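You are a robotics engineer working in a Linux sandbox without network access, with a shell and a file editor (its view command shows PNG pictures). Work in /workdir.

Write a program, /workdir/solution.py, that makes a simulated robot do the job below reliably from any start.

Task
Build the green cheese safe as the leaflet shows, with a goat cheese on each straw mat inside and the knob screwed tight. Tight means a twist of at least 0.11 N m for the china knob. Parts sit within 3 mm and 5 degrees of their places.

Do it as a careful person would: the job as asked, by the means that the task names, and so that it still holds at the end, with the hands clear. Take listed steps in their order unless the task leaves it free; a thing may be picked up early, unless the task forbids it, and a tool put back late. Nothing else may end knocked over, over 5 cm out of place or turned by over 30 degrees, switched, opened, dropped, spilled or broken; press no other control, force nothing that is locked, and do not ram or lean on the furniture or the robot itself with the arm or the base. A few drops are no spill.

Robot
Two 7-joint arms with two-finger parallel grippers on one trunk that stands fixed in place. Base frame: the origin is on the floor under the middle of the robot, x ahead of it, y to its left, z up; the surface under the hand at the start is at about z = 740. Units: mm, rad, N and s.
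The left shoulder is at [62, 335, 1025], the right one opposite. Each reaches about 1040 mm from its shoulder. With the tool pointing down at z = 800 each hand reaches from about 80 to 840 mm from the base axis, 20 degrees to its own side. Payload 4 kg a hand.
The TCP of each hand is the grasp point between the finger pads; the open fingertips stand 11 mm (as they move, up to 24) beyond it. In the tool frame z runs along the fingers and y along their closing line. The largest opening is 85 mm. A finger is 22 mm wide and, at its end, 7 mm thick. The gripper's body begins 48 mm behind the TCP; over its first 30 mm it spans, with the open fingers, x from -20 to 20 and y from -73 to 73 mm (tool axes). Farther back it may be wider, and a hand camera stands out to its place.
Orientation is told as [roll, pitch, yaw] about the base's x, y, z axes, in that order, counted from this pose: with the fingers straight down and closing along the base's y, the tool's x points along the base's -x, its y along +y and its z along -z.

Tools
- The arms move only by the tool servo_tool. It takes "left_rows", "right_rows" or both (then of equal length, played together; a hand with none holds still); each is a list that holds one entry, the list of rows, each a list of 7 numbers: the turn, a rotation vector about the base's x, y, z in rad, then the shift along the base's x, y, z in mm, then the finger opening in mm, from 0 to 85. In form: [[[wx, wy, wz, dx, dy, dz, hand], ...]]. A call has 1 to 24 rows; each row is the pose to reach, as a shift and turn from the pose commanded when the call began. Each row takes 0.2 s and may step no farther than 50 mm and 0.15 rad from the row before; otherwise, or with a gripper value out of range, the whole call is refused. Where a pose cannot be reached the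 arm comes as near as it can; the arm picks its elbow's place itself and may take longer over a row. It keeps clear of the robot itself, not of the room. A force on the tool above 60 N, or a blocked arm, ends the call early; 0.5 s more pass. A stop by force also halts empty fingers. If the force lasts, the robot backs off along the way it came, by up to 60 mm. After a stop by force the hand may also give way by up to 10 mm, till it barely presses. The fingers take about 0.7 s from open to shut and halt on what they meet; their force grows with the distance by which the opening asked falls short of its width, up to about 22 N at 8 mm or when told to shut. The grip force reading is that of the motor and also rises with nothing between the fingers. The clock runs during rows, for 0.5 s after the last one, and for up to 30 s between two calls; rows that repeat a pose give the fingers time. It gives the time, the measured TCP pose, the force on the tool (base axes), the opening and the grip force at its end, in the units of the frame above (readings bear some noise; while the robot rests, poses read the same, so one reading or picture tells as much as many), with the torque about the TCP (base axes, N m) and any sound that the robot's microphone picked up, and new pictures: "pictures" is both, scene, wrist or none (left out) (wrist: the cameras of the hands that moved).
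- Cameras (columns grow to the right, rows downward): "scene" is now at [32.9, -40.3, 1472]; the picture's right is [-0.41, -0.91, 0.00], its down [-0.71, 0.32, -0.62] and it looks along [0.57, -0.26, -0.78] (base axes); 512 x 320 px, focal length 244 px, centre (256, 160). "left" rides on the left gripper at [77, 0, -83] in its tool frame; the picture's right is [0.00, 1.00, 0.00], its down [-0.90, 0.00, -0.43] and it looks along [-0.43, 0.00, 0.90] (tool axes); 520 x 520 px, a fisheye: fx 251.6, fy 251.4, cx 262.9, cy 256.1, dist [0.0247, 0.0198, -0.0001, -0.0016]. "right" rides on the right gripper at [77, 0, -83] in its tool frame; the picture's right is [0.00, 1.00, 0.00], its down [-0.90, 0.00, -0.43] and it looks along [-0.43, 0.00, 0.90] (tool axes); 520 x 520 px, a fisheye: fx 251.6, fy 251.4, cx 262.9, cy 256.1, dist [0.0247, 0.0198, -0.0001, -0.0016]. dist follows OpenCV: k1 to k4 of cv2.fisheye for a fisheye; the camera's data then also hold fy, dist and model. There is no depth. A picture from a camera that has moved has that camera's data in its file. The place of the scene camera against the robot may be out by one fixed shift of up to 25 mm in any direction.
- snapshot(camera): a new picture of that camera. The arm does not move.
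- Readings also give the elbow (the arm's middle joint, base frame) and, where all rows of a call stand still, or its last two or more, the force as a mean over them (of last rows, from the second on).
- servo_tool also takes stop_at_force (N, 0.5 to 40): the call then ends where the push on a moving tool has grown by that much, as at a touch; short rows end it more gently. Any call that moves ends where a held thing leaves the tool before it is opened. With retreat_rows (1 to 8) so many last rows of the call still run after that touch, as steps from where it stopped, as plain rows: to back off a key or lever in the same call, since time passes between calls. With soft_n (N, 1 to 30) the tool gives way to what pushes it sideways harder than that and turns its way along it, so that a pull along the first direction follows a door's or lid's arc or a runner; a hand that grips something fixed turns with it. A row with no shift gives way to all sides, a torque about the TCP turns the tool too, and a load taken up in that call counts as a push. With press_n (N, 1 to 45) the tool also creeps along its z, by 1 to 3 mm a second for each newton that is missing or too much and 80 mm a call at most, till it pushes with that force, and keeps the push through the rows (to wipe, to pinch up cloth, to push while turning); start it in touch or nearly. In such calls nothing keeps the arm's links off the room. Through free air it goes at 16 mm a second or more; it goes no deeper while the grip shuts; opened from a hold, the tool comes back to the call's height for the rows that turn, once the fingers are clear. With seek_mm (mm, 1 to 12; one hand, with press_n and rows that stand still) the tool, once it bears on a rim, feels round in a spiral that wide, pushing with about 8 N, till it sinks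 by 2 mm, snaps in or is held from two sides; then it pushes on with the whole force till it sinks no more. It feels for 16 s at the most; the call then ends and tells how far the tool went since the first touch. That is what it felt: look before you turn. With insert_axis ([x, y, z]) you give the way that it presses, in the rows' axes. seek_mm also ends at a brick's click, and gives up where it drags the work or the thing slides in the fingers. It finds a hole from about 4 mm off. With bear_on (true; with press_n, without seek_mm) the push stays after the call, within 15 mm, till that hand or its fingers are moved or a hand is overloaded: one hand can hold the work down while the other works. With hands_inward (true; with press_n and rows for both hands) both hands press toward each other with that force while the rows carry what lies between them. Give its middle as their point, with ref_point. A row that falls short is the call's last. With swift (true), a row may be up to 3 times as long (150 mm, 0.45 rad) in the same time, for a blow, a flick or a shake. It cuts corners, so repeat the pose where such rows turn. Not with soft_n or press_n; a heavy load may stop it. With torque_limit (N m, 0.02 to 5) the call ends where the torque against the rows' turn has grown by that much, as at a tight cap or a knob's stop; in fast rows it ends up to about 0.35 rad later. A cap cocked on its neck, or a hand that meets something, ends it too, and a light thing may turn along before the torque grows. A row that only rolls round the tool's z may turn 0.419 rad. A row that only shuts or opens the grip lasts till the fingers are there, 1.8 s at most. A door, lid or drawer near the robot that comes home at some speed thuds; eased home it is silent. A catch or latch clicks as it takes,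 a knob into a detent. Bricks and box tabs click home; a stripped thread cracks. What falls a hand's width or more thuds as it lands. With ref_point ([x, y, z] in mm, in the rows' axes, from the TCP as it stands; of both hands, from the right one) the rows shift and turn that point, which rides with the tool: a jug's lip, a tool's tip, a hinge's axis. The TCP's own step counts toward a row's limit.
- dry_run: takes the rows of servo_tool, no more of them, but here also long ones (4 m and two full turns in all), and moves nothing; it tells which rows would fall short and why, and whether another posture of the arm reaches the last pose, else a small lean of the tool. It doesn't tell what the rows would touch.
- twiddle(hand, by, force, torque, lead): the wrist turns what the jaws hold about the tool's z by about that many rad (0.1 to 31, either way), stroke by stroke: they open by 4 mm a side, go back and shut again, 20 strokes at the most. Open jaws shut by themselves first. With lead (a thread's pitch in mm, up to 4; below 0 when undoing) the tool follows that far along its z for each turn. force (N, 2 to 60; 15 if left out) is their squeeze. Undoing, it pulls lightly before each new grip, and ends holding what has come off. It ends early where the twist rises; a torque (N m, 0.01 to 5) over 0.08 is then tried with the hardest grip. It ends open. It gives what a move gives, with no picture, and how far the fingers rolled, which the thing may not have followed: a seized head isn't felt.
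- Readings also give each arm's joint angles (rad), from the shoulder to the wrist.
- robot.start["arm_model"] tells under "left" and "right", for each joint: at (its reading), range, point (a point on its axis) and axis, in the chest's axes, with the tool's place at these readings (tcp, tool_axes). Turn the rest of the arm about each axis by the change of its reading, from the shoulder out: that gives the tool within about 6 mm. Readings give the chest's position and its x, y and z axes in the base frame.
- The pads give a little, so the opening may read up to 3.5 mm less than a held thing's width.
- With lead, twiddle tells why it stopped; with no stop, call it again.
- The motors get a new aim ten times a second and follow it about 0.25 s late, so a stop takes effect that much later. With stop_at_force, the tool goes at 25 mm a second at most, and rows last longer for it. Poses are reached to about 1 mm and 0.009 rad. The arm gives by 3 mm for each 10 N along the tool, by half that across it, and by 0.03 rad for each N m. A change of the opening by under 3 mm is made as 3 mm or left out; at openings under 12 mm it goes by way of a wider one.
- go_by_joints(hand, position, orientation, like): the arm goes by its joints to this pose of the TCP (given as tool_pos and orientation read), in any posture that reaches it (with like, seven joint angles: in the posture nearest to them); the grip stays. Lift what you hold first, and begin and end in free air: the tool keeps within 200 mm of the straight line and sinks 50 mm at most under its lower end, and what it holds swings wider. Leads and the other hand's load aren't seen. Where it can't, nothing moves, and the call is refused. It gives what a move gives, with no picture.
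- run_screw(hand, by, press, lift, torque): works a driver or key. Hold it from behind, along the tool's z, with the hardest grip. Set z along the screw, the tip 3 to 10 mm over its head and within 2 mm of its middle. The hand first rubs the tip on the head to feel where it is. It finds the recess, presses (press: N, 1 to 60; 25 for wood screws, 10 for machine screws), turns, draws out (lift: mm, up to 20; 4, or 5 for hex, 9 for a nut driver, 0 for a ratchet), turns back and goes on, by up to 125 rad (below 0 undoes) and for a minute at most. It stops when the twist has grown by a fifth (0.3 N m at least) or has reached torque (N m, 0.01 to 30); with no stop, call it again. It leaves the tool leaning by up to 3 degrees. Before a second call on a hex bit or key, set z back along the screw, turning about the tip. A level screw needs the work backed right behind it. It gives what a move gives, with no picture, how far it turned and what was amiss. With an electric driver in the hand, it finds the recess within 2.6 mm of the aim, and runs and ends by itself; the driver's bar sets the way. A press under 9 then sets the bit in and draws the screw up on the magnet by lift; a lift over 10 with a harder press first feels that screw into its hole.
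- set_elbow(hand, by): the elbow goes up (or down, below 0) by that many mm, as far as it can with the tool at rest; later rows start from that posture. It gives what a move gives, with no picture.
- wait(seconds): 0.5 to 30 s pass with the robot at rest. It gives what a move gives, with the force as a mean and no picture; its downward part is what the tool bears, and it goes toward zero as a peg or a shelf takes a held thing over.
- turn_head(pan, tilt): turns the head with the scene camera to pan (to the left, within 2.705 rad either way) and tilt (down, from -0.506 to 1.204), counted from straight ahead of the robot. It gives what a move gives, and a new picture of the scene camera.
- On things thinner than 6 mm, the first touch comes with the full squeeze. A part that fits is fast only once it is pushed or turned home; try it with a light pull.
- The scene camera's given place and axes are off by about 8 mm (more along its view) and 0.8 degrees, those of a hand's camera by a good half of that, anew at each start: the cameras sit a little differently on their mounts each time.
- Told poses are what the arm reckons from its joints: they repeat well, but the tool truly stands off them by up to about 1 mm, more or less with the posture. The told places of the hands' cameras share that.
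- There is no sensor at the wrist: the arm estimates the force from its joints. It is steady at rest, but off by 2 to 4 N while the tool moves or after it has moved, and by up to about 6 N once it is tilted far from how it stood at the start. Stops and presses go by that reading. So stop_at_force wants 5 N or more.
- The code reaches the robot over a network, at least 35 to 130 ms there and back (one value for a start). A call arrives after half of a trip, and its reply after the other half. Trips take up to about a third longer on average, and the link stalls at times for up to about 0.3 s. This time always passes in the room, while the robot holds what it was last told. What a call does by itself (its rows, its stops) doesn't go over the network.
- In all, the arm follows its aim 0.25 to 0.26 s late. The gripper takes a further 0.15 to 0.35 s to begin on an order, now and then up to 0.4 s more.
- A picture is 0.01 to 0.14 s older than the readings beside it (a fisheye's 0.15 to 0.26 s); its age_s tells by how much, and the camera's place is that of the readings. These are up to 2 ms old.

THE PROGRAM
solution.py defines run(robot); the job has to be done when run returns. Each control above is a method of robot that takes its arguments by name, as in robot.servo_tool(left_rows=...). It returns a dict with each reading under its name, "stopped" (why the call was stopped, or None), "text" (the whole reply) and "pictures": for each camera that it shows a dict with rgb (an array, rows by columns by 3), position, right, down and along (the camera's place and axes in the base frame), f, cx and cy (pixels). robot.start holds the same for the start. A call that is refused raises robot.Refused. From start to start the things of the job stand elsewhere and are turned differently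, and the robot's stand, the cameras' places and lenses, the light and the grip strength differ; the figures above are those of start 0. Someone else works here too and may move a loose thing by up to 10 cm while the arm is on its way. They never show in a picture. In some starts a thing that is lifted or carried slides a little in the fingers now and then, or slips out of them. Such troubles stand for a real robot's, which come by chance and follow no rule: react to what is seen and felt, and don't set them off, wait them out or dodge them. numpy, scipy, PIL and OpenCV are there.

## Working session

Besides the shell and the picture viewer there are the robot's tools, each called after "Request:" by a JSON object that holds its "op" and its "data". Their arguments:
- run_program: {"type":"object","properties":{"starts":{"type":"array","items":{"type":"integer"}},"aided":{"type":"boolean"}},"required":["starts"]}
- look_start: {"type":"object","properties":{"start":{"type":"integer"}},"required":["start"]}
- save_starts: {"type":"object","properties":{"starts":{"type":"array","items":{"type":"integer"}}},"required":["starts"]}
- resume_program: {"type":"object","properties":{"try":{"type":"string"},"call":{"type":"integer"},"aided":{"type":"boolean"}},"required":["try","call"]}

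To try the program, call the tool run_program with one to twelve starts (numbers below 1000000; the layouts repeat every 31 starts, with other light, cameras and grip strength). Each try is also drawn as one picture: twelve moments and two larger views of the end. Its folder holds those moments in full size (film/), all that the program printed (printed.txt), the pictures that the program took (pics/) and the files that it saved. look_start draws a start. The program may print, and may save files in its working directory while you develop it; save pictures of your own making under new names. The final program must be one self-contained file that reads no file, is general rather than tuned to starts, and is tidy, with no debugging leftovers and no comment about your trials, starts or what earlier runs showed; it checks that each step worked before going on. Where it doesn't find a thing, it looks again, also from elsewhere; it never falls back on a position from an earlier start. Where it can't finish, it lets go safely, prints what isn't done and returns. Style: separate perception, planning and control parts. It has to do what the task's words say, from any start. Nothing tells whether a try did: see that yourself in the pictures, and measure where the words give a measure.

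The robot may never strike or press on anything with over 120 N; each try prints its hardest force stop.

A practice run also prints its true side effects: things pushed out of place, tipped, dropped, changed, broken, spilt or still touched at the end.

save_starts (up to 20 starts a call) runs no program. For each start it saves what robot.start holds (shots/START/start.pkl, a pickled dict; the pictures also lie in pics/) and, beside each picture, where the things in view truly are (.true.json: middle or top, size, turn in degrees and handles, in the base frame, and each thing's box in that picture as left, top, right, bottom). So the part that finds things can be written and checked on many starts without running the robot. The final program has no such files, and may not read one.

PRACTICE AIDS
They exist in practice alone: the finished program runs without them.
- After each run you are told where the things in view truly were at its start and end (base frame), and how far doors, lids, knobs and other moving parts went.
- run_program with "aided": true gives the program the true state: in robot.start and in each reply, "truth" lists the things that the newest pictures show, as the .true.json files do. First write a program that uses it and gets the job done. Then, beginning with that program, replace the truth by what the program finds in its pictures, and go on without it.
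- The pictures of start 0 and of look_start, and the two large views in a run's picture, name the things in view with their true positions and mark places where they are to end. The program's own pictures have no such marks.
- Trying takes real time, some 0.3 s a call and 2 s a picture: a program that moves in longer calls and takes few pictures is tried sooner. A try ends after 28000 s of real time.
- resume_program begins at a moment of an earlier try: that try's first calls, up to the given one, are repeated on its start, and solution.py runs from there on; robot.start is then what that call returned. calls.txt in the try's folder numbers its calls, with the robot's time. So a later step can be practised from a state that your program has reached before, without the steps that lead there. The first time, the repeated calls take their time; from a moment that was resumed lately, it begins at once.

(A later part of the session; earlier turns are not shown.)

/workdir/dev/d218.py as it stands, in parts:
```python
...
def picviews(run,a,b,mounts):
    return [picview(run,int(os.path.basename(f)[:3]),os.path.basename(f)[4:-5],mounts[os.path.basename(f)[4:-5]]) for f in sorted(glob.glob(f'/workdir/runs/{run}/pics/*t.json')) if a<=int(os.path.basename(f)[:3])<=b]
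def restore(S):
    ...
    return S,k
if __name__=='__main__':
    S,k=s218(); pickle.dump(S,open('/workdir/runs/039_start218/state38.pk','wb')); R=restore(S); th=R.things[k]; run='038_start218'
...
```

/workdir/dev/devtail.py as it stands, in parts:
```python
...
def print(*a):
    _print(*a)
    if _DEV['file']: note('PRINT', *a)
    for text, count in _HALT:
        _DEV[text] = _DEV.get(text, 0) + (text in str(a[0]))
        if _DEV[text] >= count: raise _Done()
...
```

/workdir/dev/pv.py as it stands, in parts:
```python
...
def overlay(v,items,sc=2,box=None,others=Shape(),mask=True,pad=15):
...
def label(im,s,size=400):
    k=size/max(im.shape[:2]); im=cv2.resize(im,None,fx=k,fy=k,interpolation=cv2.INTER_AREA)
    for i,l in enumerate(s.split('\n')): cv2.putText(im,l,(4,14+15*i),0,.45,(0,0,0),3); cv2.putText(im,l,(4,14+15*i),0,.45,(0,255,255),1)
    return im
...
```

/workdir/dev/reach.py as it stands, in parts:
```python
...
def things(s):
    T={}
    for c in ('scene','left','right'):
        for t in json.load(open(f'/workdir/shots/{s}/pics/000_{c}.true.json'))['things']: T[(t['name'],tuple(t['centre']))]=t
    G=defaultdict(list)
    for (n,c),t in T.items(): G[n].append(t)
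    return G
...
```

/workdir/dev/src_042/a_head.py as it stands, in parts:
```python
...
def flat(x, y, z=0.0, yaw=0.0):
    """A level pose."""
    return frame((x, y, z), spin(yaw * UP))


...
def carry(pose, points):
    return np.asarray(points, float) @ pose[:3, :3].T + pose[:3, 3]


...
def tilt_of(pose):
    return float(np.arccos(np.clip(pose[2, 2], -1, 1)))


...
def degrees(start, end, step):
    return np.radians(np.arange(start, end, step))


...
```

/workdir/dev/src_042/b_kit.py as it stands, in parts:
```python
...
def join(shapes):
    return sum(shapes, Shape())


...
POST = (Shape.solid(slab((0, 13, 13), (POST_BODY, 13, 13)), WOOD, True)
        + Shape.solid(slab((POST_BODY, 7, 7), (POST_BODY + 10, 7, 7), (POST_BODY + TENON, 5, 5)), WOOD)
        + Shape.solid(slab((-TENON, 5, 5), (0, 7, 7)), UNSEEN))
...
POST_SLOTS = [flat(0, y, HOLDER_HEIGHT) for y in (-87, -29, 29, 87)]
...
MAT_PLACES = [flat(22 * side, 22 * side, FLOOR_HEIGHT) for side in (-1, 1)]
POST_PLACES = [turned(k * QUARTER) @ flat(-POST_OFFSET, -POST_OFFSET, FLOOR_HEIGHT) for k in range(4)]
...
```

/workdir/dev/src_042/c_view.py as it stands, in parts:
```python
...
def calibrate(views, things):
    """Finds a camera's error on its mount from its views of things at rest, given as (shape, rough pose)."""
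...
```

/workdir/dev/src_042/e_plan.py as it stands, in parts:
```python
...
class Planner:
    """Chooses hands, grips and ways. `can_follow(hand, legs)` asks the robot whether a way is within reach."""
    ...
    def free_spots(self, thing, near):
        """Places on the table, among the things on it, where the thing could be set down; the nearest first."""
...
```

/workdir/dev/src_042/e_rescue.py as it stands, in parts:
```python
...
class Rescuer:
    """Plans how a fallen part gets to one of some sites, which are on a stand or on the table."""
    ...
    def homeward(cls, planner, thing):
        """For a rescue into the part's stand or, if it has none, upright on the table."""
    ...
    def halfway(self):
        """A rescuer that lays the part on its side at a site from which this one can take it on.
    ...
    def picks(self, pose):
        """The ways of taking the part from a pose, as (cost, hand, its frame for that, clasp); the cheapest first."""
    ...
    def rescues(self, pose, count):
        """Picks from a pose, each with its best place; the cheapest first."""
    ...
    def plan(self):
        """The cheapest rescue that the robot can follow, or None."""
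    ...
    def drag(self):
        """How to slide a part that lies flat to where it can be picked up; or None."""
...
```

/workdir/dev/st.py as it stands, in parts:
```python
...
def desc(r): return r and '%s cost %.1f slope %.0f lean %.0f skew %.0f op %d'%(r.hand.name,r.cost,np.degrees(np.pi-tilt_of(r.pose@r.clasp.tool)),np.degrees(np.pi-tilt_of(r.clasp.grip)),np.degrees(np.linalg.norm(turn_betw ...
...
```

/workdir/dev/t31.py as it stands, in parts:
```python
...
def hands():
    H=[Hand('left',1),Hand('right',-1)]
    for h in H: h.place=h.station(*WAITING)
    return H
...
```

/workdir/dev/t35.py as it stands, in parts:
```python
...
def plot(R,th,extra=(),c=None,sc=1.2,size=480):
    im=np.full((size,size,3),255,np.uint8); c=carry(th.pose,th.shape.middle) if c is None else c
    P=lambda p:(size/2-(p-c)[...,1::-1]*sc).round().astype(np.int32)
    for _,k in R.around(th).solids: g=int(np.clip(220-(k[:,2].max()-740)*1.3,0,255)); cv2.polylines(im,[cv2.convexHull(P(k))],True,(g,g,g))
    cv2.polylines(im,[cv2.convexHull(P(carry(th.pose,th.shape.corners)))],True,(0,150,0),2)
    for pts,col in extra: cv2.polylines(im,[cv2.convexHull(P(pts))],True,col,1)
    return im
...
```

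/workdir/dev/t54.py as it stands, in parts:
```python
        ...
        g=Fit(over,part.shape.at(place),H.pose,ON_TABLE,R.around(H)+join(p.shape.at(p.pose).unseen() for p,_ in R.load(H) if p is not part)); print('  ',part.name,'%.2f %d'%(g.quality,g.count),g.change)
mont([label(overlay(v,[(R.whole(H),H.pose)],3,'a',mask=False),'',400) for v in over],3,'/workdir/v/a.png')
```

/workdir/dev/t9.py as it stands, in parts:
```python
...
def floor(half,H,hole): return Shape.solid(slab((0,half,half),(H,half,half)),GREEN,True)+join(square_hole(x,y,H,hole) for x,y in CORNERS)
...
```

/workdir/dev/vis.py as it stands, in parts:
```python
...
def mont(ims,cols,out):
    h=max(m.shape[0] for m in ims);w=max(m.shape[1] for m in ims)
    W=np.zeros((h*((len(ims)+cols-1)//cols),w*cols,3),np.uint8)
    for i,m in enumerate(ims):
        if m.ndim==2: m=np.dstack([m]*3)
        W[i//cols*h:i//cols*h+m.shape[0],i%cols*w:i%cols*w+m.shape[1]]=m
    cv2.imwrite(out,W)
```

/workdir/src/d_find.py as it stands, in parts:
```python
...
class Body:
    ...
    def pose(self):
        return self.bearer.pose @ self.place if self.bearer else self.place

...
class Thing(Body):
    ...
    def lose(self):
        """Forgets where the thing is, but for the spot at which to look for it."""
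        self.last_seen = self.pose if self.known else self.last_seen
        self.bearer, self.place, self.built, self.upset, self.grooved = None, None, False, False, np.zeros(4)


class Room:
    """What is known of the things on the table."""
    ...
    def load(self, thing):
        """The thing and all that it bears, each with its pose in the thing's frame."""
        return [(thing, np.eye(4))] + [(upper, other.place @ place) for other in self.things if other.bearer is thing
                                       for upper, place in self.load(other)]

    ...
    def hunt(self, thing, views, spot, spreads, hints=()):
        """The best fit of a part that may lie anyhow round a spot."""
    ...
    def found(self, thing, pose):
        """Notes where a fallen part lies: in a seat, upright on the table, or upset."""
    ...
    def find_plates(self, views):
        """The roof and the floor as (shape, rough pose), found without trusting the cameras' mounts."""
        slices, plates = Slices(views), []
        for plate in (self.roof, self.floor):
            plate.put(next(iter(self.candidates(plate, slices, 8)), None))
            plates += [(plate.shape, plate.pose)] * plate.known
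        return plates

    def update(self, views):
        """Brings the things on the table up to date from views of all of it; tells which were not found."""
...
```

Request:
{"op": "run_program", "data": {"starts": [225,226,227,228,229,230,231,232,233,234]}}

```text
start 225: the program ran to its end; ended at 586 s after 189 calls; force stops 0; side effects: none; picture: runs/042_start225/film.png
truly, at the start (base frame, mm): cheese safe floor middle [588.0, -17.0, 754.0], turned -86.0 degrees; grooved post middle [655.0, -173.0, 810.0], turned -83.0 degrees; gauze panel middle [524.0, -198.0, 794.0], turned -10.0 degrees; grooved post middle [662.0, -231.0, 810.0], turned -83.0 degrees; gauze panel middle [517.0, -239.0, 794.0], turned -10.0 degrees; grooved post middle [669.0, -288.0, 810.0], turned 7.0 degrees; gauze panel middle [509.0, -280.0, 794.0], turned -10.0 degrees; grooved post middle [676.0, -346.0, 810.0], turned 7.0 degrees; gauze panel middle [502.0, -322.0, 794.0], turned -10.0 degrees; goat cheese middle [690.0, 157.0, 756.0], turned -164.0 degrees; goat cheese middle [783.0, 262.0, 756.0], turned -1.0 degrees; cheese safe roof middle [535.0, 222.0, 768.0], turned 75.0 degrees; china knob middle [713.0, 305.0, 757.0], turned -161.0 degrees; hive roof middle [498.0, -635.0, 768.0], turned -90.0 degrees; cheese safe leaflet middle [834.0, 0.0, 873.0], turned -90.0 degrees
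truly, at the end (base frame, mm): cheese safe floor middle [588.0, -17.0, 754.0], turned -86.0 degrees; grooved post middle [515.0, 46.0, 818.0], turned -86.0 degrees; gauze panel middle [655.0, -14.0, 817.0], turned -87.0 degrees; grooved post middle [651.0, 55.0, 818.0], turned -177.0 degrees; gauze panel middle [584.0, 51.0, 817.0], turned 3.0 degrees; grooved post middle [524.0, -89.0, 818.0], turned 3.0 degrees; gauze panel middle [591.0, -85.0, 817.0], turned 3.0 degrees; grooved post middle [660.0, -81.0, 818.0], turned 93.0 degrees; gauze panel middle [519.0, -21.0, 817.0], turned -87.0 degrees; goat cheese middle [612.0, -39.0, 784.0], turned -160.0 degrees; goat cheese middle [565.0, 4.0, 784.0], turned -12.0 degrees; cheese safe roof middle [587.0, -18.0, 897.0], turned 94.0 degrees; china knob middle [587.0, -18.0, 931.0], turned -156.0 degrees; hive roof middle [498.0, -635.0, 768.0], turned -90.0 degrees; panel holder middle [513.0, -258.0, 752.0], turned -100.0 degrees; post holder middle [666.0, -260.0, 750.0], turned -83.0 degrees
The cheese safe is built and its knob is tight.

start 226: the program ran to its end; ended at 640 s after 207 calls; force stops 0; side effects: none; picture: runs/042_start226/film.png
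truly, at the start (base frame, mm): cheese safe floor middle [529.0, -93.0, 754.0], turned 17.0 degrees; grooved post middle [684.0, -307.0, 810.0], turned -87.0 degrees; gauze panel middle [538.0, -247.0, 794.0], turned -1.0 degrees; grooved post middle [688.0, -365.0, 810.0], turned -87.0 degrees; gauze panel middle [537.0, -289.0, 794.0], turned -1.0 degrees; grooved post middle [692.0, -423.0, 810.0], turned 3.0 degrees; gauze panel middle [536.0, -331.0, 794.0], turned -1.0 degrees; grooved post middle [695.0, -481.0, 810.0], turned 3.0 degrees; gauze panel middle [535.0, -373.0, 794.0], turned -1.0 degrees; goat cheese middle [681.0, 78.0, 756.0], turned -46.0 degrees; goat cheese middle [689.0, 196.0, 756.0], turned 32.0 degrees; cheese safe roof middle [531.0, 136.0, 768.0], turned -87.0 degrees; china knob middle [773.0, 277.0, 757.0], turned 48.0 degrees; panel holder middle [537.0, -310.0, 752.0], turned -91.0 degrees; post holder middle [690.0, -394.0, 750.0], turned -87.0 degrees; cheese safe leaflet middle [834.0, -100.0, 873.0], turned -90.0 degrees
truly, at the end (base frame, mm): cheese safe floor middle [529.0, -92.0, 754.0], turned 17.0 degrees; grooved post middle [444.0, -46.0, 818.0], turned -74.0 degrees; gauze panel middle [594.0, -72.0, 817.0], turned -73.0 degrees; grooved post middle [575.0, -7.0, 818.0], turned -164.0 degrees; gauze panel middle [509.0, -27.0, 817.0], turned 17.0 degrees; grooved post middle [483.0, -177.0, 818.0], turned 17.0 degrees; gauze panel middle [548.0, -158.0, 817.0], turned 17.0 degrees; grooved post middle [614.0, -138.0, 818.0], turned 107.0 degrees; gauze panel middle [463.0, -111.0, 817.0], turned -73.0 degrees; goat cheese middle [513.0, -119.0, 784.0], turned 34.0 degrees; cheese safe roof middle [529.0,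 -92.0, 897.0], turned -73.0 degrees; china knob middle [529.0, -92.0, 931.0], turned 51.0 degrees; panel holder middle [537.0, -310.0, 752.0], turned -91.0 degrees; post holder middle [690.0, -394.0, 750.0], turned -86.0 degrees; hive roof middle [498.0, -735.0, 768.0], turned -90.0 degrees
The cheese safe is built and its knob is tight.

start 227: the program ran to its end; ended at 605 s after 198 calls; force stops 0; side effects: none; picture: runs/042_start227/film.png
truly, at the start (base frame, mm): cheese safe floor middle [653.0, -1.0, 754.0], turned -13.0 degrees; grooved post middle [735.0, -186.0, 810.0], turned -94.0 degrees; gauze panel middle [597.0, -205.0, 794.0], turned -2.0 degrees; grooved post middle [730.0, -244.0, 810.0], turned -94.0 degrees; gauze panel middle [595.0, -247.0, 794.0], turned -2.0 degrees; grooved post middle [726.0, -302.0, 810.0], turned -4.0 degrees; gauze panel middle [594.0, -289.0, 794.0], turned -2.0 degrees; grooved post middle [722.0, -360.0, 810.0], turned -4.0 degrees; gauze panel middle [592.0, -331.0, 794.0], turned -2.0 degrees; goat cheese middle [736.0, 168.0, 756.0], turned 105.0 degrees; goat cheese middle [710.0, 321.0, 756.0], turned -153.0 degrees; cheese safe roof middle [548.0, 262.0, 768.0], turned -107.0 degrees; china knob middle [660.0, 409.0, 757.0], turned 154.0 degrees; hive roof middle [548.0, -635.0, 768.0], turned -90.0 degrees
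truly, at the end (base frame, mm): cheese safe floor middle [530.0, 25.0, 754.0], turned -16.0 degrees; grooved post middle [483.0, 109.0, 818.0], turned -107.0 degrees; grooved post middle [614.0, 72.0, 818.0], turned 163.0 degrees; gauze panel middle [595.0, 6.0, 817.0], turned -106.0 degrees; grooved post middle [576.0, -59.0, 818.0], turned 74.0 degrees; gauze panel middle [510.0, -40.0, 817.0], turned -17.0 degrees; grooved post middle [445.0, -21.0, 818.0], turned -17.0 degrees; gauze panel middle [464.0, 44.0, 817.0], turned 73.0 degrees; goat cheese middle [503.0, 8.0, 784.0], turned 104.0 degrees; goat cheese middle [558.0, 37.0, 784.0], turned -155.0 degrees; cheese safe roof middle [529.0, 25.0, 896.0], turned -106.0 degrees; china knob middle [529.0, 25.0, 931.0], turned 153.0 degrees; hive roof middle [548.0, -635.0, 768.0], turned -90.0 degrees; panel holder middle [595.0, -268.0, 752.0], turned -92.0 degrees
The cheese safe is built and its knob is tight.

start 228: the program ran to its end; ended at 569 s after 184 calls; force stops 0; side effects: none; picture: runs/042_start228/film.png
truly, at the start (base frame, mm): cheese safe floor middle [521.0, 45.0, 754.0], turned 30.0 degrees; grooved post middle [673.0, -167.0, 810.0], turned -91.0 degrees; gauze panel middle [538.0, -144.0, 794.0], turned -27.0 degrees; grooved post middle [671.0, -225.0, 810.0], turned -91.0 degrees; gauze panel middle [519.0, -182.0, 794.0], turned -27.0 degrees; grooved post middle [670.0, -283.0, 810.0], turned -1.0 degrees; gauze panel middle [500.0, -219.0, 794.0], turned -27.0 degrees; grooved post middle [668.0, -341.0, 810.0], turned -1.0 degrees; gauze panel middle [482.0, -257.0, 794.0], turned -27.0 degrees; goat cheese middle [779.0, 352.0, 756.0], turned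 114.0 degrees; goat cheese middle [688.0, 170.0, 756.0], turned -98.0 degrees; cheese safe roof middle [516.0, 299.0, 768.0], turned 16.0 degrees; china knob middle [672.0, 299.0, 757.0], turned -60.0 degrees; panel holder middle [510.0, -201.0, 752.0], turned -117.0 degrees; post holder middle [671.0, -254.0, 750.0], turned -91.0 degrees; cheese safe leaflet middle [839.0, 30.0, 873.0], turned -90.0 degrees
truly, at the end (base frame, mm): cheese safe floor middle [521.0, 45.0, 754.0], turned 29.0 degrees; grooved post middle [428.0, 72.0, 818.0], turned -61.0 degrees; gauze panel middle [488.0, 105.0, 817.0], turned 29.0 degrees; grooved post middle [547.0, 138.0, 818.0], turned -151.0 degrees; gauze panel middle [580.0, 79.0, 817.0], turned -61.0 degrees; grooved post middle [495.0, -47.0, 818.0], turned 29.0 degrees; gauze panel middle [553.0, -14.0, 817.0], turned 29.0 degrees; grooved post middle [613.0, 19.0, 818.0], turned 119.0 degrees; gauze panel middle [461.0, 13.0, 817.0], turned -61.0 degrees; goat cheese middle [529.0, 76.0, 784.0], turned 113.0 degrees; goat cheese middle [513.0, 17.0, 784.0], turned -99.0 degrees; cheese safe roof middle [520.0, 46.0, 896.0], turned 29.0 degrees; china knob middle [520.0, 46.0, 931.0], turned -60.0 degrees; hive roof middle [498.0, -635.0, 768.0], turned -90.0 degrees; panel holder middle [510.0, -201.0, 752.0], turned -117.0 degrees; post holder middle [671.0, -254.0, 750.0], turned -91.0 degrees
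The cheese safe is built and its knob is tight.

start 229: the program ran to its end; ended at 657 s after 226 calls; force stops 0; side effects: none; picture: runs/042_start229/film.png
truly, at the start (base frame, mm): cheese safe floor middle [575.0, -102.0, 754.0], turned 157.0 degrees; grooved post middle [697.0, -256.0, 810.0], turned -90.0 degrees; gauze panel middle [584.0, -267.0, 794.0], turned -2.0 degrees; grooved post middle [697.0, -314.0, 810.0], turned -90.0 degrees; gauze panel middle [583.0, -309.0, 794.0], turned -2.0 degrees; grooved post middle [697.0, -372.0, 810.0], turned 0.0 degrees; gauze panel middle [582.0, -351.0, 794.0], turned -2.0 degrees; grooved post middle [698.0, -430.0, 810.0], turned 0.0 degrees; gauze panel middle [580.0, -393.0, 794.0], turned -2.0 degrees; goat cheese middle [776.0, 250.0, 756.0], turned 96.0 degrees; goat cheese middle [723.0, 89.0, 756.0], turned 179.0 degrees; cheese safe roof middle [556.0, 126.0, 768.0], turned 1.0 degrees; china knob middle [580.0, 261.0, 757.0], turned 78.0 degrees; panel holder middle [582.0, -330.0, 752.0], turned -92.0 degrees; post holder middle [697.0, -343.0, 750.0], turned -90.0 degrees; cheese safe leaflet middle [868.0, -109.0, 873.0], turned -89.0 degrees
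truly, at the end (base frame, mm): cheese safe floor middle [575.0, -102.0, 754.0], turned 157.0 degrees; grooved post middle [540.0, -12.0, 818.0], turned -114.0 degrees; gauze panel middle [603.0, -40.0, 817.0], turned -24.0 degrees; grooved post middle [665.0, -67.0, 818.0], turned 156.0 degrees; gauze panel middle [637.0, -130.0, 817.0], turned -114.0 degrees; grooved post middle [486.0, -137.0, 818.0], turned -24.0 degrees; gauze panel middle [548.0, -164.0, 817.0], turned -24.0 degrees; grooved post middle [610.0, -192.0, 818.0], turned 66.0 degrees; gauze panel middle [513.0, -74.0, 817.0], turned 66.0 degrees; goat cheese middle [604.0, -90.0, 784.0], turned 104.0 degrees; goat cheese middle [545.0, -113.0, 784.0], turned -174.0 degrees; cheese safe roof middle [575.0, -102.0, 897.0], turned -24.0 degrees; china knob middle [575.0, -102.0, 931.0], turned 84.0 degrees; panel holder middle [582.0, -330.0, 752.0], turned -92.0 degrees; post holder middle [697.0, -343.0, 750.0], turned -90.0 degrees; hive roof middle [548.0, -735.0, 768.0], turned -90.0 degrees
Hitch: the cheese is not where it was
The cheese safe is built and its knob is tight.

start 230: the program ran to its end; ended at 723 s after 266 calls; force stops 0; side effects: none; picture: runs/042_start230/film.png
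truly, at the start (base frame, mm): cheese safe floor middle [512.0, -21.0, 754.0], turned -82.0 degrees; grooved post middle [629.0, -171.0, 810.0], turned -91.0 degrees; gauze panel middle [481.0, -191.0, 794.0], turned -18.0 degrees; grooved post middle [628.0, -229.0, 810.0], turned -91.0 degrees; gauze panel middle [467.0, -231.0, 794.0], turned -18.0 degrees; grooved post middle [627.0, -287.0, 810.0], turned -1.0 degrees; gauze panel middle [454.0, -271.0, 794.0], turned -18.0 degrees; grooved post middle [626.0, -345.0, 810.0], turned -1.0 degrees; gauze panel middle [441.0, -311.0, 794.0], turned -18.0 degrees; goat cheese middle [610.0, 168.0, 756.0], turned -33.0 degrees; goat cheese middle [605.0, 369.0, 756.0], turned 134.0 degrees; cheese safe roof middle [459.0, 239.0, 768.0], turned -94.0 degrees; china knob middle [725.0, 322.0, 757.0], turned -175.0 degrees; panel holder middle [461.0, -251.0, 752.0], turned -108.0 degrees; post holder middle [627.0, -258.0, 750.0], turned -91.0 degrees
truly, at the end (base frame, mm): cheese safe floor middle [512.0, -21.0, 754.0], turned -82.0 degrees; grooved post middle [435.0, 37.0, 818.0], turned -82.0 degrees; gauze panel middle [480.0, -191.0, 794.0], turned -18.0 degrees; grooved post middle [569.0, 56.0, 818.0], turned -172.0 degrees; gauze panel middle [466.0, -230.0, 794.0], turned -18.0 degrees; grooved post middle [552.0, -261.0, 775.0], turned -18.0 degrees; gauze panel middle [452.0, -274.0, 794.0], turned -18.0 degrees; grooved post middle [588.0, -79.0, 818.0], turned 98.0 degrees; gauze panel middle [441.0, -311.0, 794.0], turned -18.0 degrees; goat cheese middle [487.0, 0.0, 784.0], turned -41.0 degrees; goat cheese middle [535.0, -39.0, 784.0], turned 127.0 degrees; cheese safe roof middle [459.0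, 239.0, 768.0], turned -94.0 degrees; china knob middle [725.0, 322.0, 757.0], turned -175.0 degrees; hive roof middle [448.0, -635.0, 768.0], turned -90.0 degrees; panel holder middle [461.0, -251.0, 752.0], turned -108.0 degrees; post holder middle [628.0, -258.0, 750.0], turned -91.0 degrees
Hitch: the post slipped out of the hand
Hitch: a post or its place is not found, or no hand gets at it
Hitch: a post or its place is not found, or no hand gets at it
Hitch: a post or its place is not found, or no hand gets at it
Hitch: a post or its place is not found, or no hand gets at it
Hitch: a post or its place is not found, or no hand gets at it
Hitch: a post or its place is not found, or no hand gets at it
Hitch: a post or its place is not found, or no hand gets at it
Hitch: a post or its place is not found, or no hand gets at it
Hitch: a post or its place is not found, or no hand gets at it
Hitch: a post or its place is not found, or no hand gets at it
Hitch: a post or its place is not found, or no hand gets at it
Not done: stand the posts in the floor; slide the panels between the posts; set the roof on the posts; screw the knob tight.

start 231: the program ran to its end; ended at 658 s after 225 calls; force stops 0; side effects: none; picture: runs/042_start231/film.png
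truly, at the start (base frame, mm): cheese safe floor middle [699.0, -30.0, 754.0], turned -111.0 degrees; grooved post middle [742.0, -207.0, 810.0], turned -77.0 degrees; gauze panel middle [613.0, -209.0, 794.0], turned -4.0 degrees; grooved post middle [754.0, -264.0, 810.0], turned -77.0 degrees; gauze panel middle [611.0, -251.0, 794.0], turned -4.0 degrees; grooved post middle [767.0, -320.0, 810.0], turned 13.0 degrees; gauze panel middle [608.0, -293.0, 794.0], turned -4.0 degrees; grooved post middle [780.0, -377.0, 810.0], turned 13.0 degrees; gauze panel middle [605.0, -335.0, 794.0], turned -4.0 degrees; goat cheese middle [535.0, 65.0, 756.0], turned -119.0 degrees; goat cheese middle [747.0, 242.0, 756.0], turned -46.0 degrees; cheese safe roof middle [582.0, 219.0, 768.0], turned -176.0 degrees; china knob middle [853.0, 303.0, 757.0], turned 99.0 degrees; panel holder middle [609.0, -272.0, 752.0], turned -94.0 degrees; post holder middle [761.0, -292.0, 750.0], turned -77.0 degrees
truly, at the end (base frame, mm): cheese safe floor middle [576.0, -20.0, 754.0], turned -118.0 degrees; grooved post middle [484.0, -48.0, 818.0], turned -28.0 degrees; grooved post middle [668.0, 9.0, 818.0], turned 152.0 degrees; grooved post middle [548.0, 72.0, 818.0], turned -118.0 degrees; gauze panel middle [544.0, -80.0, 817.0], turned -28.0 degrees; grooved post middle [605.0, -112.0, 818.0], turned 62.0 degrees; gauze panel middle [516.0, 12.0, 817.0], turned 62.0 degrees; goat cheese middle [585.0, -48.0, 784.0], turned -130.0 degrees; goat cheese middle [569.0, 7.0, 784.0], turned -44.0 degrees; cheese safe roof middle [576.0, -20.0, 897.0], turned 152.0 degrees; china knob middle [576.0, -20.0, 931.0], turned -94.0 degrees; panel holder middle [609.0, -272.0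, 752.0], turned -94.0 degrees; hive roof middle [598.0, -685.0, 768.0], turned -90.0 degrees
Hitch: the knob is not where it was
The cheese safe is built and its knob is tight.

start 232: the program ran to its end; ended at 800 s after 273 calls; force stops 0; side effects: none; picture: runs/042_start232/film.png
truly, at the start (base frame, mm): cheese safe floor middle [625.0, -143.0, 754.0], turned 83.0 degrees; grooved post middle [750.0, -293.0, 810.0], turned -93.0 degrees; gauze panel middle [599.0, -287.0, 794.0], turned 2.0 degrees; grooved post middle [746.0, -351.0, 810.0], turned -93.0 degrees; gauze panel middle [601.0, -329.0, 794.0], turned 2.0 degrees; grooved post middle [743.0, -409.0, 810.0], turned -3.0 degrees; gauze panel middle [602.0, -371.0, 794.0], turned 2.0 degrees; grooved post middle [740.0, -466.0, 810.0], turned -3.0 degrees; gauze panel middle [603.0, -413.0, 794.0], turned 2.0 degrees; goat cheese middle [723.0, 205.0, 756.0], turned -82.0 degrees; goat cheese middle [760.0, 55.0, 756.0], turned -100.0 degrees; cheese safe roof middle [612.0, 63.0, 768.0], turned -89.0 degrees; china knob middle [796.0, 212.0, 757.0], turned 87.0 degrees
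truly, at the end (base frame, mm): cheese safe floor middle [625.0, -143.0, 754.0], turned 83.0 degrees; grooved post middle [566.0, -67.0, 818.0], turned -97.0 degrees; gauze panel middle [693.0, -152.0, 817.0], turned -97.0 degrees; grooved post middle [701.0, -84.0, 818.0], turned 172.0 degrees; gauze panel middle [634.0, -75.0, 817.0], turned -7.0 degrees; grooved post middle [685.0, -219.0, 818.0], turned 83.0 degrees; gauze panel middle [616.0, -210.0, 817.0], turned -7.0 degrees; grooved post middle [550.0, -202.0, 818.0], turned -8.0 degrees; gauze panel middle [558.0, -134.0, 817.0], turned 83.0 degrees; goat cheese middle [645.0, -167.0, 784.0], turned -89.0 degrees; goat cheese middle [607.0, -117.0, 784.0], turned -108.0 degrees; cheese safe roof middle [625.0, -143.0, 896.0], turned -97.0 degrees; china knob middle [625.0, -143.0, 931.0], turned -55.0 degrees; panel holder middle [601.0, -350.0, 752.0], turned -88.0 degrees; post holder middle [745.0, -380.0, 750.0], turned -93.0 degrees
Hitch: the cheese is not where it was
Hitch: the panel slipped out of the hand
The cheese safe is built and its knob is tight.

start 233: the program ran to its end; ended at 590 s after 188 calls; force stops 0; side effects: none; picture: runs/042_start233/film.png
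truly, at the start (base frame, mm): cheese safe floor middle [573.0, 14.0, 754.0], turned -95.0 degrees; grooved post middle [671.0, -176.0, 810.0], turned -89.0 degrees; gauze panel middle [549.0, -168.0, 794.0], turned -7.0 degrees; grooved post middle [672.0, -234.0, 810.0], turned -89.0 degrees; gauze panel middle [544.0, -210.0, 794.0], turned -7.0 degrees; grooved post middle [673.0, -292.0, 810.0], turned 1.0 degrees; gauze panel middle [538.0, -252.0, 794.0], turned -7.0 degrees; grooved post middle [675.0, -350.0, 810.0], turned 1.0 degrees; gauze panel middle [533.0, -293.0, 794.0], turned -7.0 degrees; goat cheese middle [742.0, 355.0, 756.0], turned -68.0 degrees; goat cheese middle [638.0, 360.0, 756.0], turned 114.0 degrees; cheese safe roof middle [531.0, 219.0, 768.0], turned -91.0 degrees; china knob middle [680.0, 202.0, 757.0], turned -44.0 degrees; hive roof middle [498.0, -635.0, 768.0], turned -90.0 degrees; crown board middle [660.0, -635.0, 750.0], turned -90.0 degrees; mating hive body middle [577.0, -900.0, 790.0], turned -90.0 degrees
truly, at the end (base frame, mm): cheese safe floor middle [573.0, 15.0, 754.0], turned -95.0 degrees; grooved post middle [511.0, 89.0, 818.0], turned -95.0 degrees; gauze panel middle [641.0, 9.0, 817.0], turned -95.0 degrees; grooved post middle [499.0, -47.0, 818.0], turned -5.0 degrees; gauze panel middle [566.0, -53.0, 817.0], turned -5.0 degrees; grooved post middle [635.0, -59.0, 818.0], turned 85.0 degrees; gauze panel middle [505.0, 22.0, 817.0], turned -95.0 degrees; goat cheese middle [593.0, -8.0, 784.0], turned -73.0 degrees; goat cheese middle [553.0, 40.0, 784.0], turned 95.0 degrees; cheese safe roof middle [573.0, 16.0, 897.0], turned -95.0 degrees; china knob middle [573.0, 16.0, 931.0], turned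 -50.0 degrees; hive roof middle [498.0, -635.0, 768.0], turned -90.0 degrees; panel holder middle [541.0, -230.0, 752.0], turned -98.0 degrees; post holder middle [673.0, -263.0, 750.0], turned -89.0 degrees; crown board middle [660.0, -635.0, 750.0], turned -90.0 degrees
The cheese safe is built and its knob is tight.

start 234: the program ran to its end; ended at 629 s after 218 calls; force stops 0; side effects: none; picture: runs/042_start234/film.png
truly, at the start (base frame, mm): cheese safe floor middle [649.0, -48.0, 754.0], turned -89.0 degrees; grooved post middle [750.0, -195.0, 810.0], turned -91.0 degrees; gauze panel middle [589.0, -237.0, 794.0], turned 0.0 degrees; grooved post middle [749.0, -253.0, 810.0], turned -91.0 degrees; gauze panel middle [589.0, -279.0, 794.0], turned 0.0 degrees; grooved post middle [749.0, -311.0, 810.0], turned -1.0 degrees; gauze panel middle [589.0, -321.0, 794.0], turned 0.0 degrees; grooved post middle [748.0, -369.0, 810.0], turned -1.0 degrees; gauze panel middle [589.0, -363.0, 794.0], turned 0.0 degrees; goat cheese middle [765.0, 98.0, 756.0], turned 22.0 degrees; goat cheese middle [791.0, 237.0, 756.0], turned -25.0 degrees; cheese safe roof middle [609.0, 207.0, 768.0], turned -85.0 degrees; china knob middle [559.0, 336.0, 757.0], turned 176.0 degrees; panel holder middle [589.0, -300.0, 752.0], turned -90.0 degrees
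truly, at the end (base frame, mm): cheese safe floor middle [579.0, -53.0, 754.0], turned -92.0 degrees; grooved post middle [513.0, 17.0, 818.0], turned -92.0 degrees; gauze panel middle [647.0, -54.0, 817.0], turned -92.0 degrees; grooved post middle [649.0, 13.0, 818.0], turned 178.0 degrees; gauze panel middle [581.0, 15.0, 817.0], turned -2.0 degrees; grooved post middle [645.0, -123.0, 818.0], turned 88.0 degrees; gauze panel middle [576.0, -121.0, 817.0], turned -2.0 degrees; grooved post middle [509.0, -119.0, 818.0], turned -2.0 degrees; gauze panel middle [511.0, -50.0, 817.0], turned -92.0 degrees; goat cheese middle [600.0, -76.0, 784.0], turned 21.0 degrees; goat cheese middle [561.0, -30.0, 784.0], turned -44.0 degrees; cheese safe roof middle [579.0, -52.0, 897.0], turned -91.0 degrees; china knob middle [579.0, -52.0, 931.0], turned 175.0 degrees; panel holder middle [589.0, -299.0, 752.0], turned -90.0 degrees; hive roof middle [598.0, -685.0, 768.0], turned -90.0 degrees
The cheese safe is built and its knob is tight.
```

```bash
cd /workdir/dev; ls ../runs/042_start226/film | tr '\n' ' '; cat > t56.py <<'EOF'
from d218 import *
ims=[]
for s in (226,227,231,233):
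    fs=sorted(glob.glob(f'/workdir/runs/042_start{s}/pics/*t.json'))
    for f in (fs[-14],fs[-1]):
        im=cv2.imread(f[:-4]+'png'); ims.append(label(im[::-1,::-1].copy(),f'{s} {os.path.basename(f)[:-5]}',400))
mont(ims,4,'/workdir/v/b.png')
fs=sorted(glob.glob('/workdir/runs/042_start230/pics/*t.json')); print(' '.join('%s:%d,%d,%d'%(os.path.basename(f)[:5],*json.load(open(f))['position']) for f in fs[44:100]))
EOF
python3 t56.py; cat ../runs/042_start226/printed.txt | head
```

```text
00_0s.png 01_32s.png 02_57s.png 03_82s.png 04_111s.png 05_141s.png 06_168s.png 07_214s.png 08_266s.png 09_338s.png 10_472s.png 11_640s.png 103_l:482,285,1041 103_r:482,-285,1041 104_l:460,125,1071 104_r:463,-126,1073 108_l:620,-140,1049 110_l:480,-140,1049 112_l:411,-262,1049 116_r:691,-262,1050 118_r:622,-383,1050 120_r:481,-382,1049 122_l:423,318,1092 122_r:424,-319,1093 123_l:481,285,1040 123_r:482,-284,1042 125_l:462,124,1072 125_r:462,-126,1072 129_l:619,-140,1049 131_l:481,-141,1050 133_l:411,-261,1048 137_r:692,-262,1049 139_r:621,-383,1049 141_r:481,-383,1050 142_l:422,317,1091 142_r:423,-317,1093 144_l:482,285,1042 144_r:483,-285,1042 145_l:461,125,1071 145_r:462,-125,1073 149_l:621,-140,1049 151_l:480,-140,1049 153_l:411,-261,1049 156_r:693,-261,1050 159_r:621,-384,1050 161_r:481,-382,1049 162_l:423,317,1092 162_r:423,-318,1093 163_l:481,286,1040 163_r:483,-285,1041 165_l:461,125,1071 165_r:462,-125,1072 168_l:621,-140,1049 171_l:480,-140,1048 173_l:411,-261,1049 176_r:693,-261,1050 178_r:621,-383,1050 180_r:482,-383,1049 182_l:422,317,1091 182_r:423,-319,1093 183_l:482,285,1041 183_r:482,-285,1042 184_l:461,124,1072 184_r:463,-125,1073 188_l:620,-141,1049 190_l:480,-140,1050 192_l:411,-261,1048 195_r:691,-262,1050
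The cheese safe is built and its knob is tight.
```

View /workdir/v/b.png

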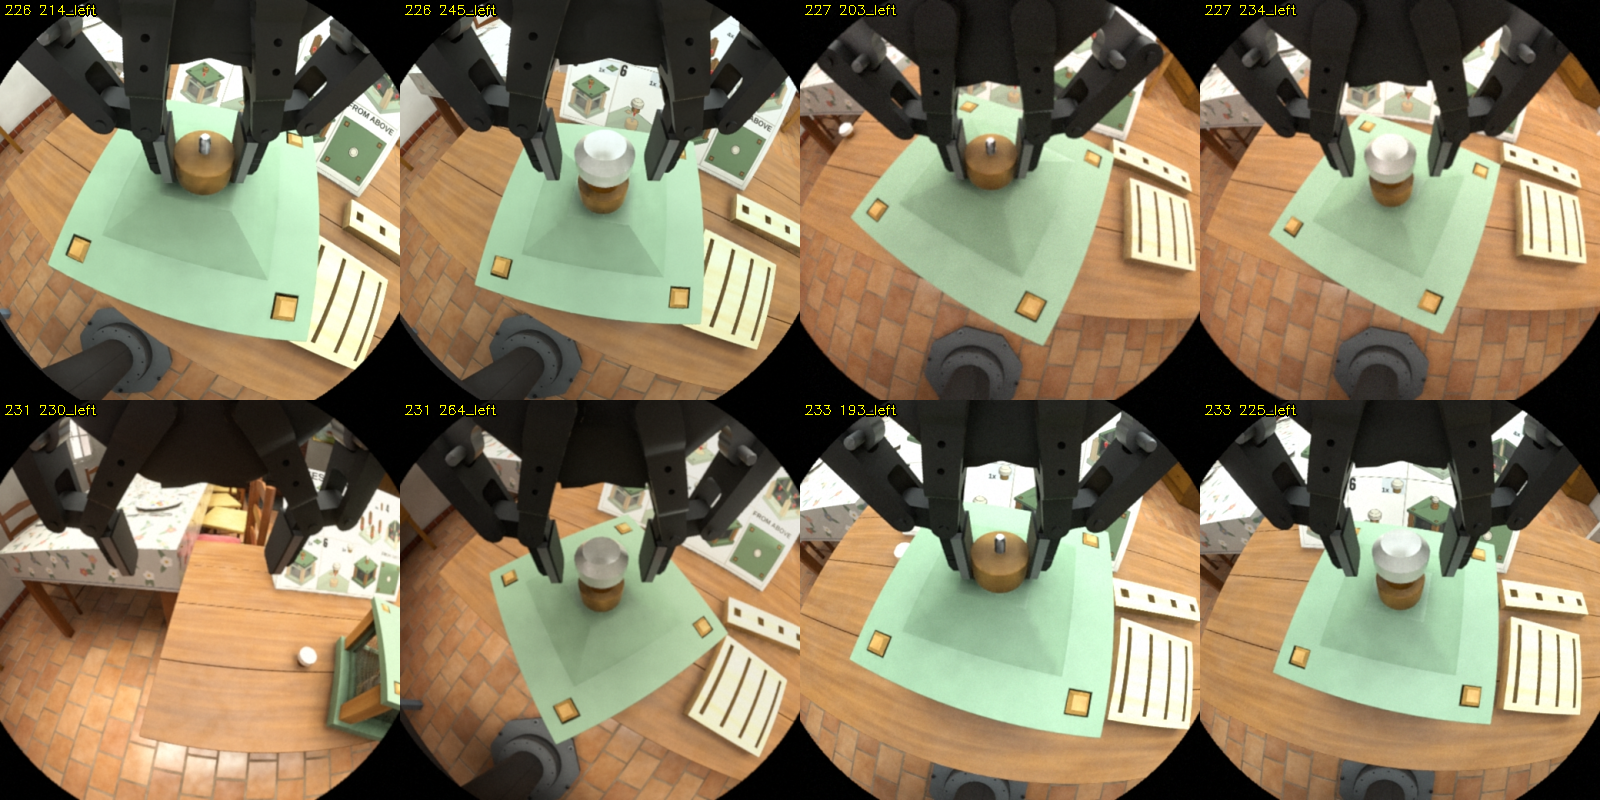

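View /workdir/runs/042_start230/film.png

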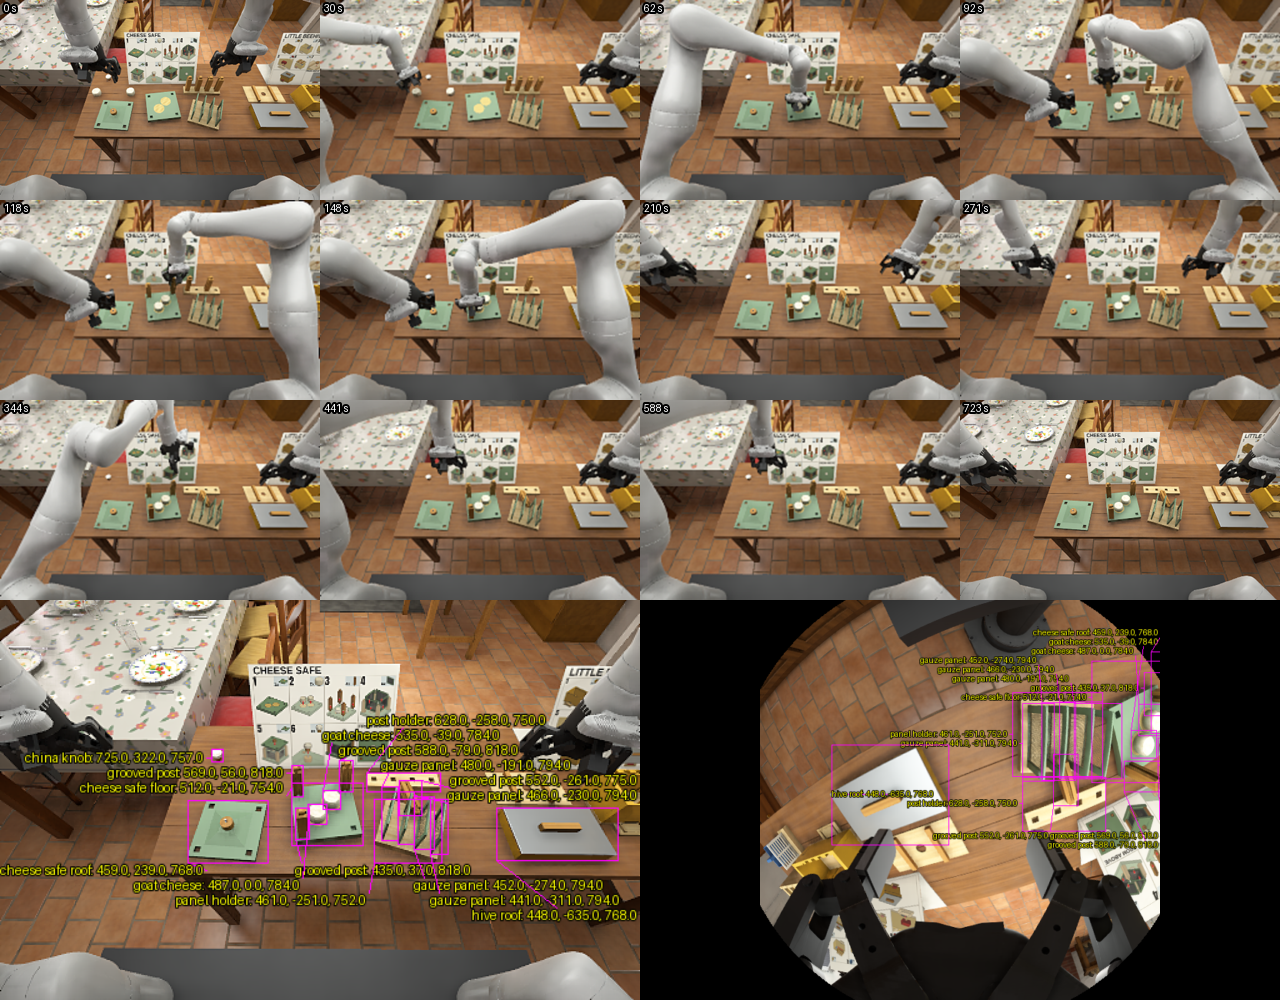

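```bash
cd /workdir/dev; cat > d230.py <<'EOF'
from d218 import *
run='042_start230'
if __name__=='__main__':
    M={'left':np.zeros(6),'right':np.zeros(6)}; fs=sorted({int(os.path.basename(f)[:3]) for f in glob.glob(f'/workdir/runs/{run}/pics/*t.json')}); V=picviews(run,fs[1],fs[5],M); R=Room(); R.first_views=V
    pl=R.find_plates(V); print([calibrate([v for v in V if v.mount is M[h]],pl) for h in M]); R.update(V)
    for c,m in zip(R.cheeses,MAT_PLACES): c.bearer,c.place,c.built=R.floor,m,True
    pp=[p for p in POST_PLACES if min(np.linalg.norm((R.floor.pose@p)[:2,3]-q) for q in((435,37),(569,56),(588,-79)))<10]
    for c,m in zip(R.posts,pp): c.bearer,c.place,c.built=R.floor,m,True
    th=R.posts[3]; th.lose(); th.last_seen=flat(628,-258,780); th.seats=[(R.holder,POST_SLOTS[2])]
    ix=lambda b:None if b is None else R.things.index(b)
    S=dict(n=79,takes=6,front=R.front,mounts=M,aims={'left':14.,'right':38.},things=[(ix(t.bearer),t.place,t.built,t.upset,t.last_seen,[(ix(b),p) for b,p in t.seats]) for t in R.things]); pickle.dump(S,open(f'/workdir/runs/{run}/state79.pk','wb'))
    over=picviews(run,100,104,M); near=picviews(run,108,120,M); print(R.update(over),[t.name for t in R.things if not t.known])
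    f=R.hunt(th,near,flat(551,-261,775),(40,90)); R.found(th,f.pose); print(f.quality,carry(f.pose,POST.middle),np.degrees(tilt_of(th.pose)),th.pose[:3,2])
    S['things']=[(ix(t.bearer),t.place,t.built,t.upset,t.last_seen,[(ix(b),p) for b,p in t.seats]) for t in R.things]; pickle.dump(S,open(f'/workdir/runs/{run}/state99.pk','wb'))
    P=Planner(R,hands(),lambda *a:True); X=Rescuer.homeward(P,th); pk_=X.picks(th.pose); print(len(pk_),[(round(c,1),h.name,round(np.degrees(np.pi-tilt_of(k.grip))),round(np.degrees(np.pi-tilt_of(t@k.tool)))) for c,h,t,k in pk_[:12]])
    print(len(X.rescues(th.pose,60)),desc(X.plan())); H=X.halfway(); print(len(H.places),len(H.rescues(th.pose,60)),desc(H.plan()),X.drag()); print(len(P.free_spots(th,th.pose)))
    mont([label(overlay(v,[(POST,th.pose)],3,'a',mask=False,pad=45),'',400) for v in near]+[plot(R,th,sc=.7,size=400)],4,'/workdir/v/a.png')
EOF
time python3 d230.py
```

```text
[np.True_, np.True_]
[] ['post']
0.8293521655363001 [ 551.46 -261.08  773.27] 83.08003246709059 [-0.98 -0.14  0.12]
20 [(np.float64(11.3), 'right', 90, 8), (np.float64(11.8), 'right', 90, 8), (np.float64(11.9), 'right', 90, 8), (np.float64(12.4), 'right', 90, 8), (np.float64(12.6), 'right', 90, 8), (np.float64(12.7), 'right', 90, 18), (np.float64(12.9), 'right', 90, 18), (np.float64(12.9), 'right', 90, 18), (np.float64(13.0), 'right', 90, 8), (np.float64(13.1), 'right', 90, 8), (np.float64(13.3), 'right', 90, 12), (np.float64(13.5), 'right', 90, 12)]
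0 None
0 0 None None
0
real	0m16.172s
user	0m16.090s
sys	0m0.452s
```

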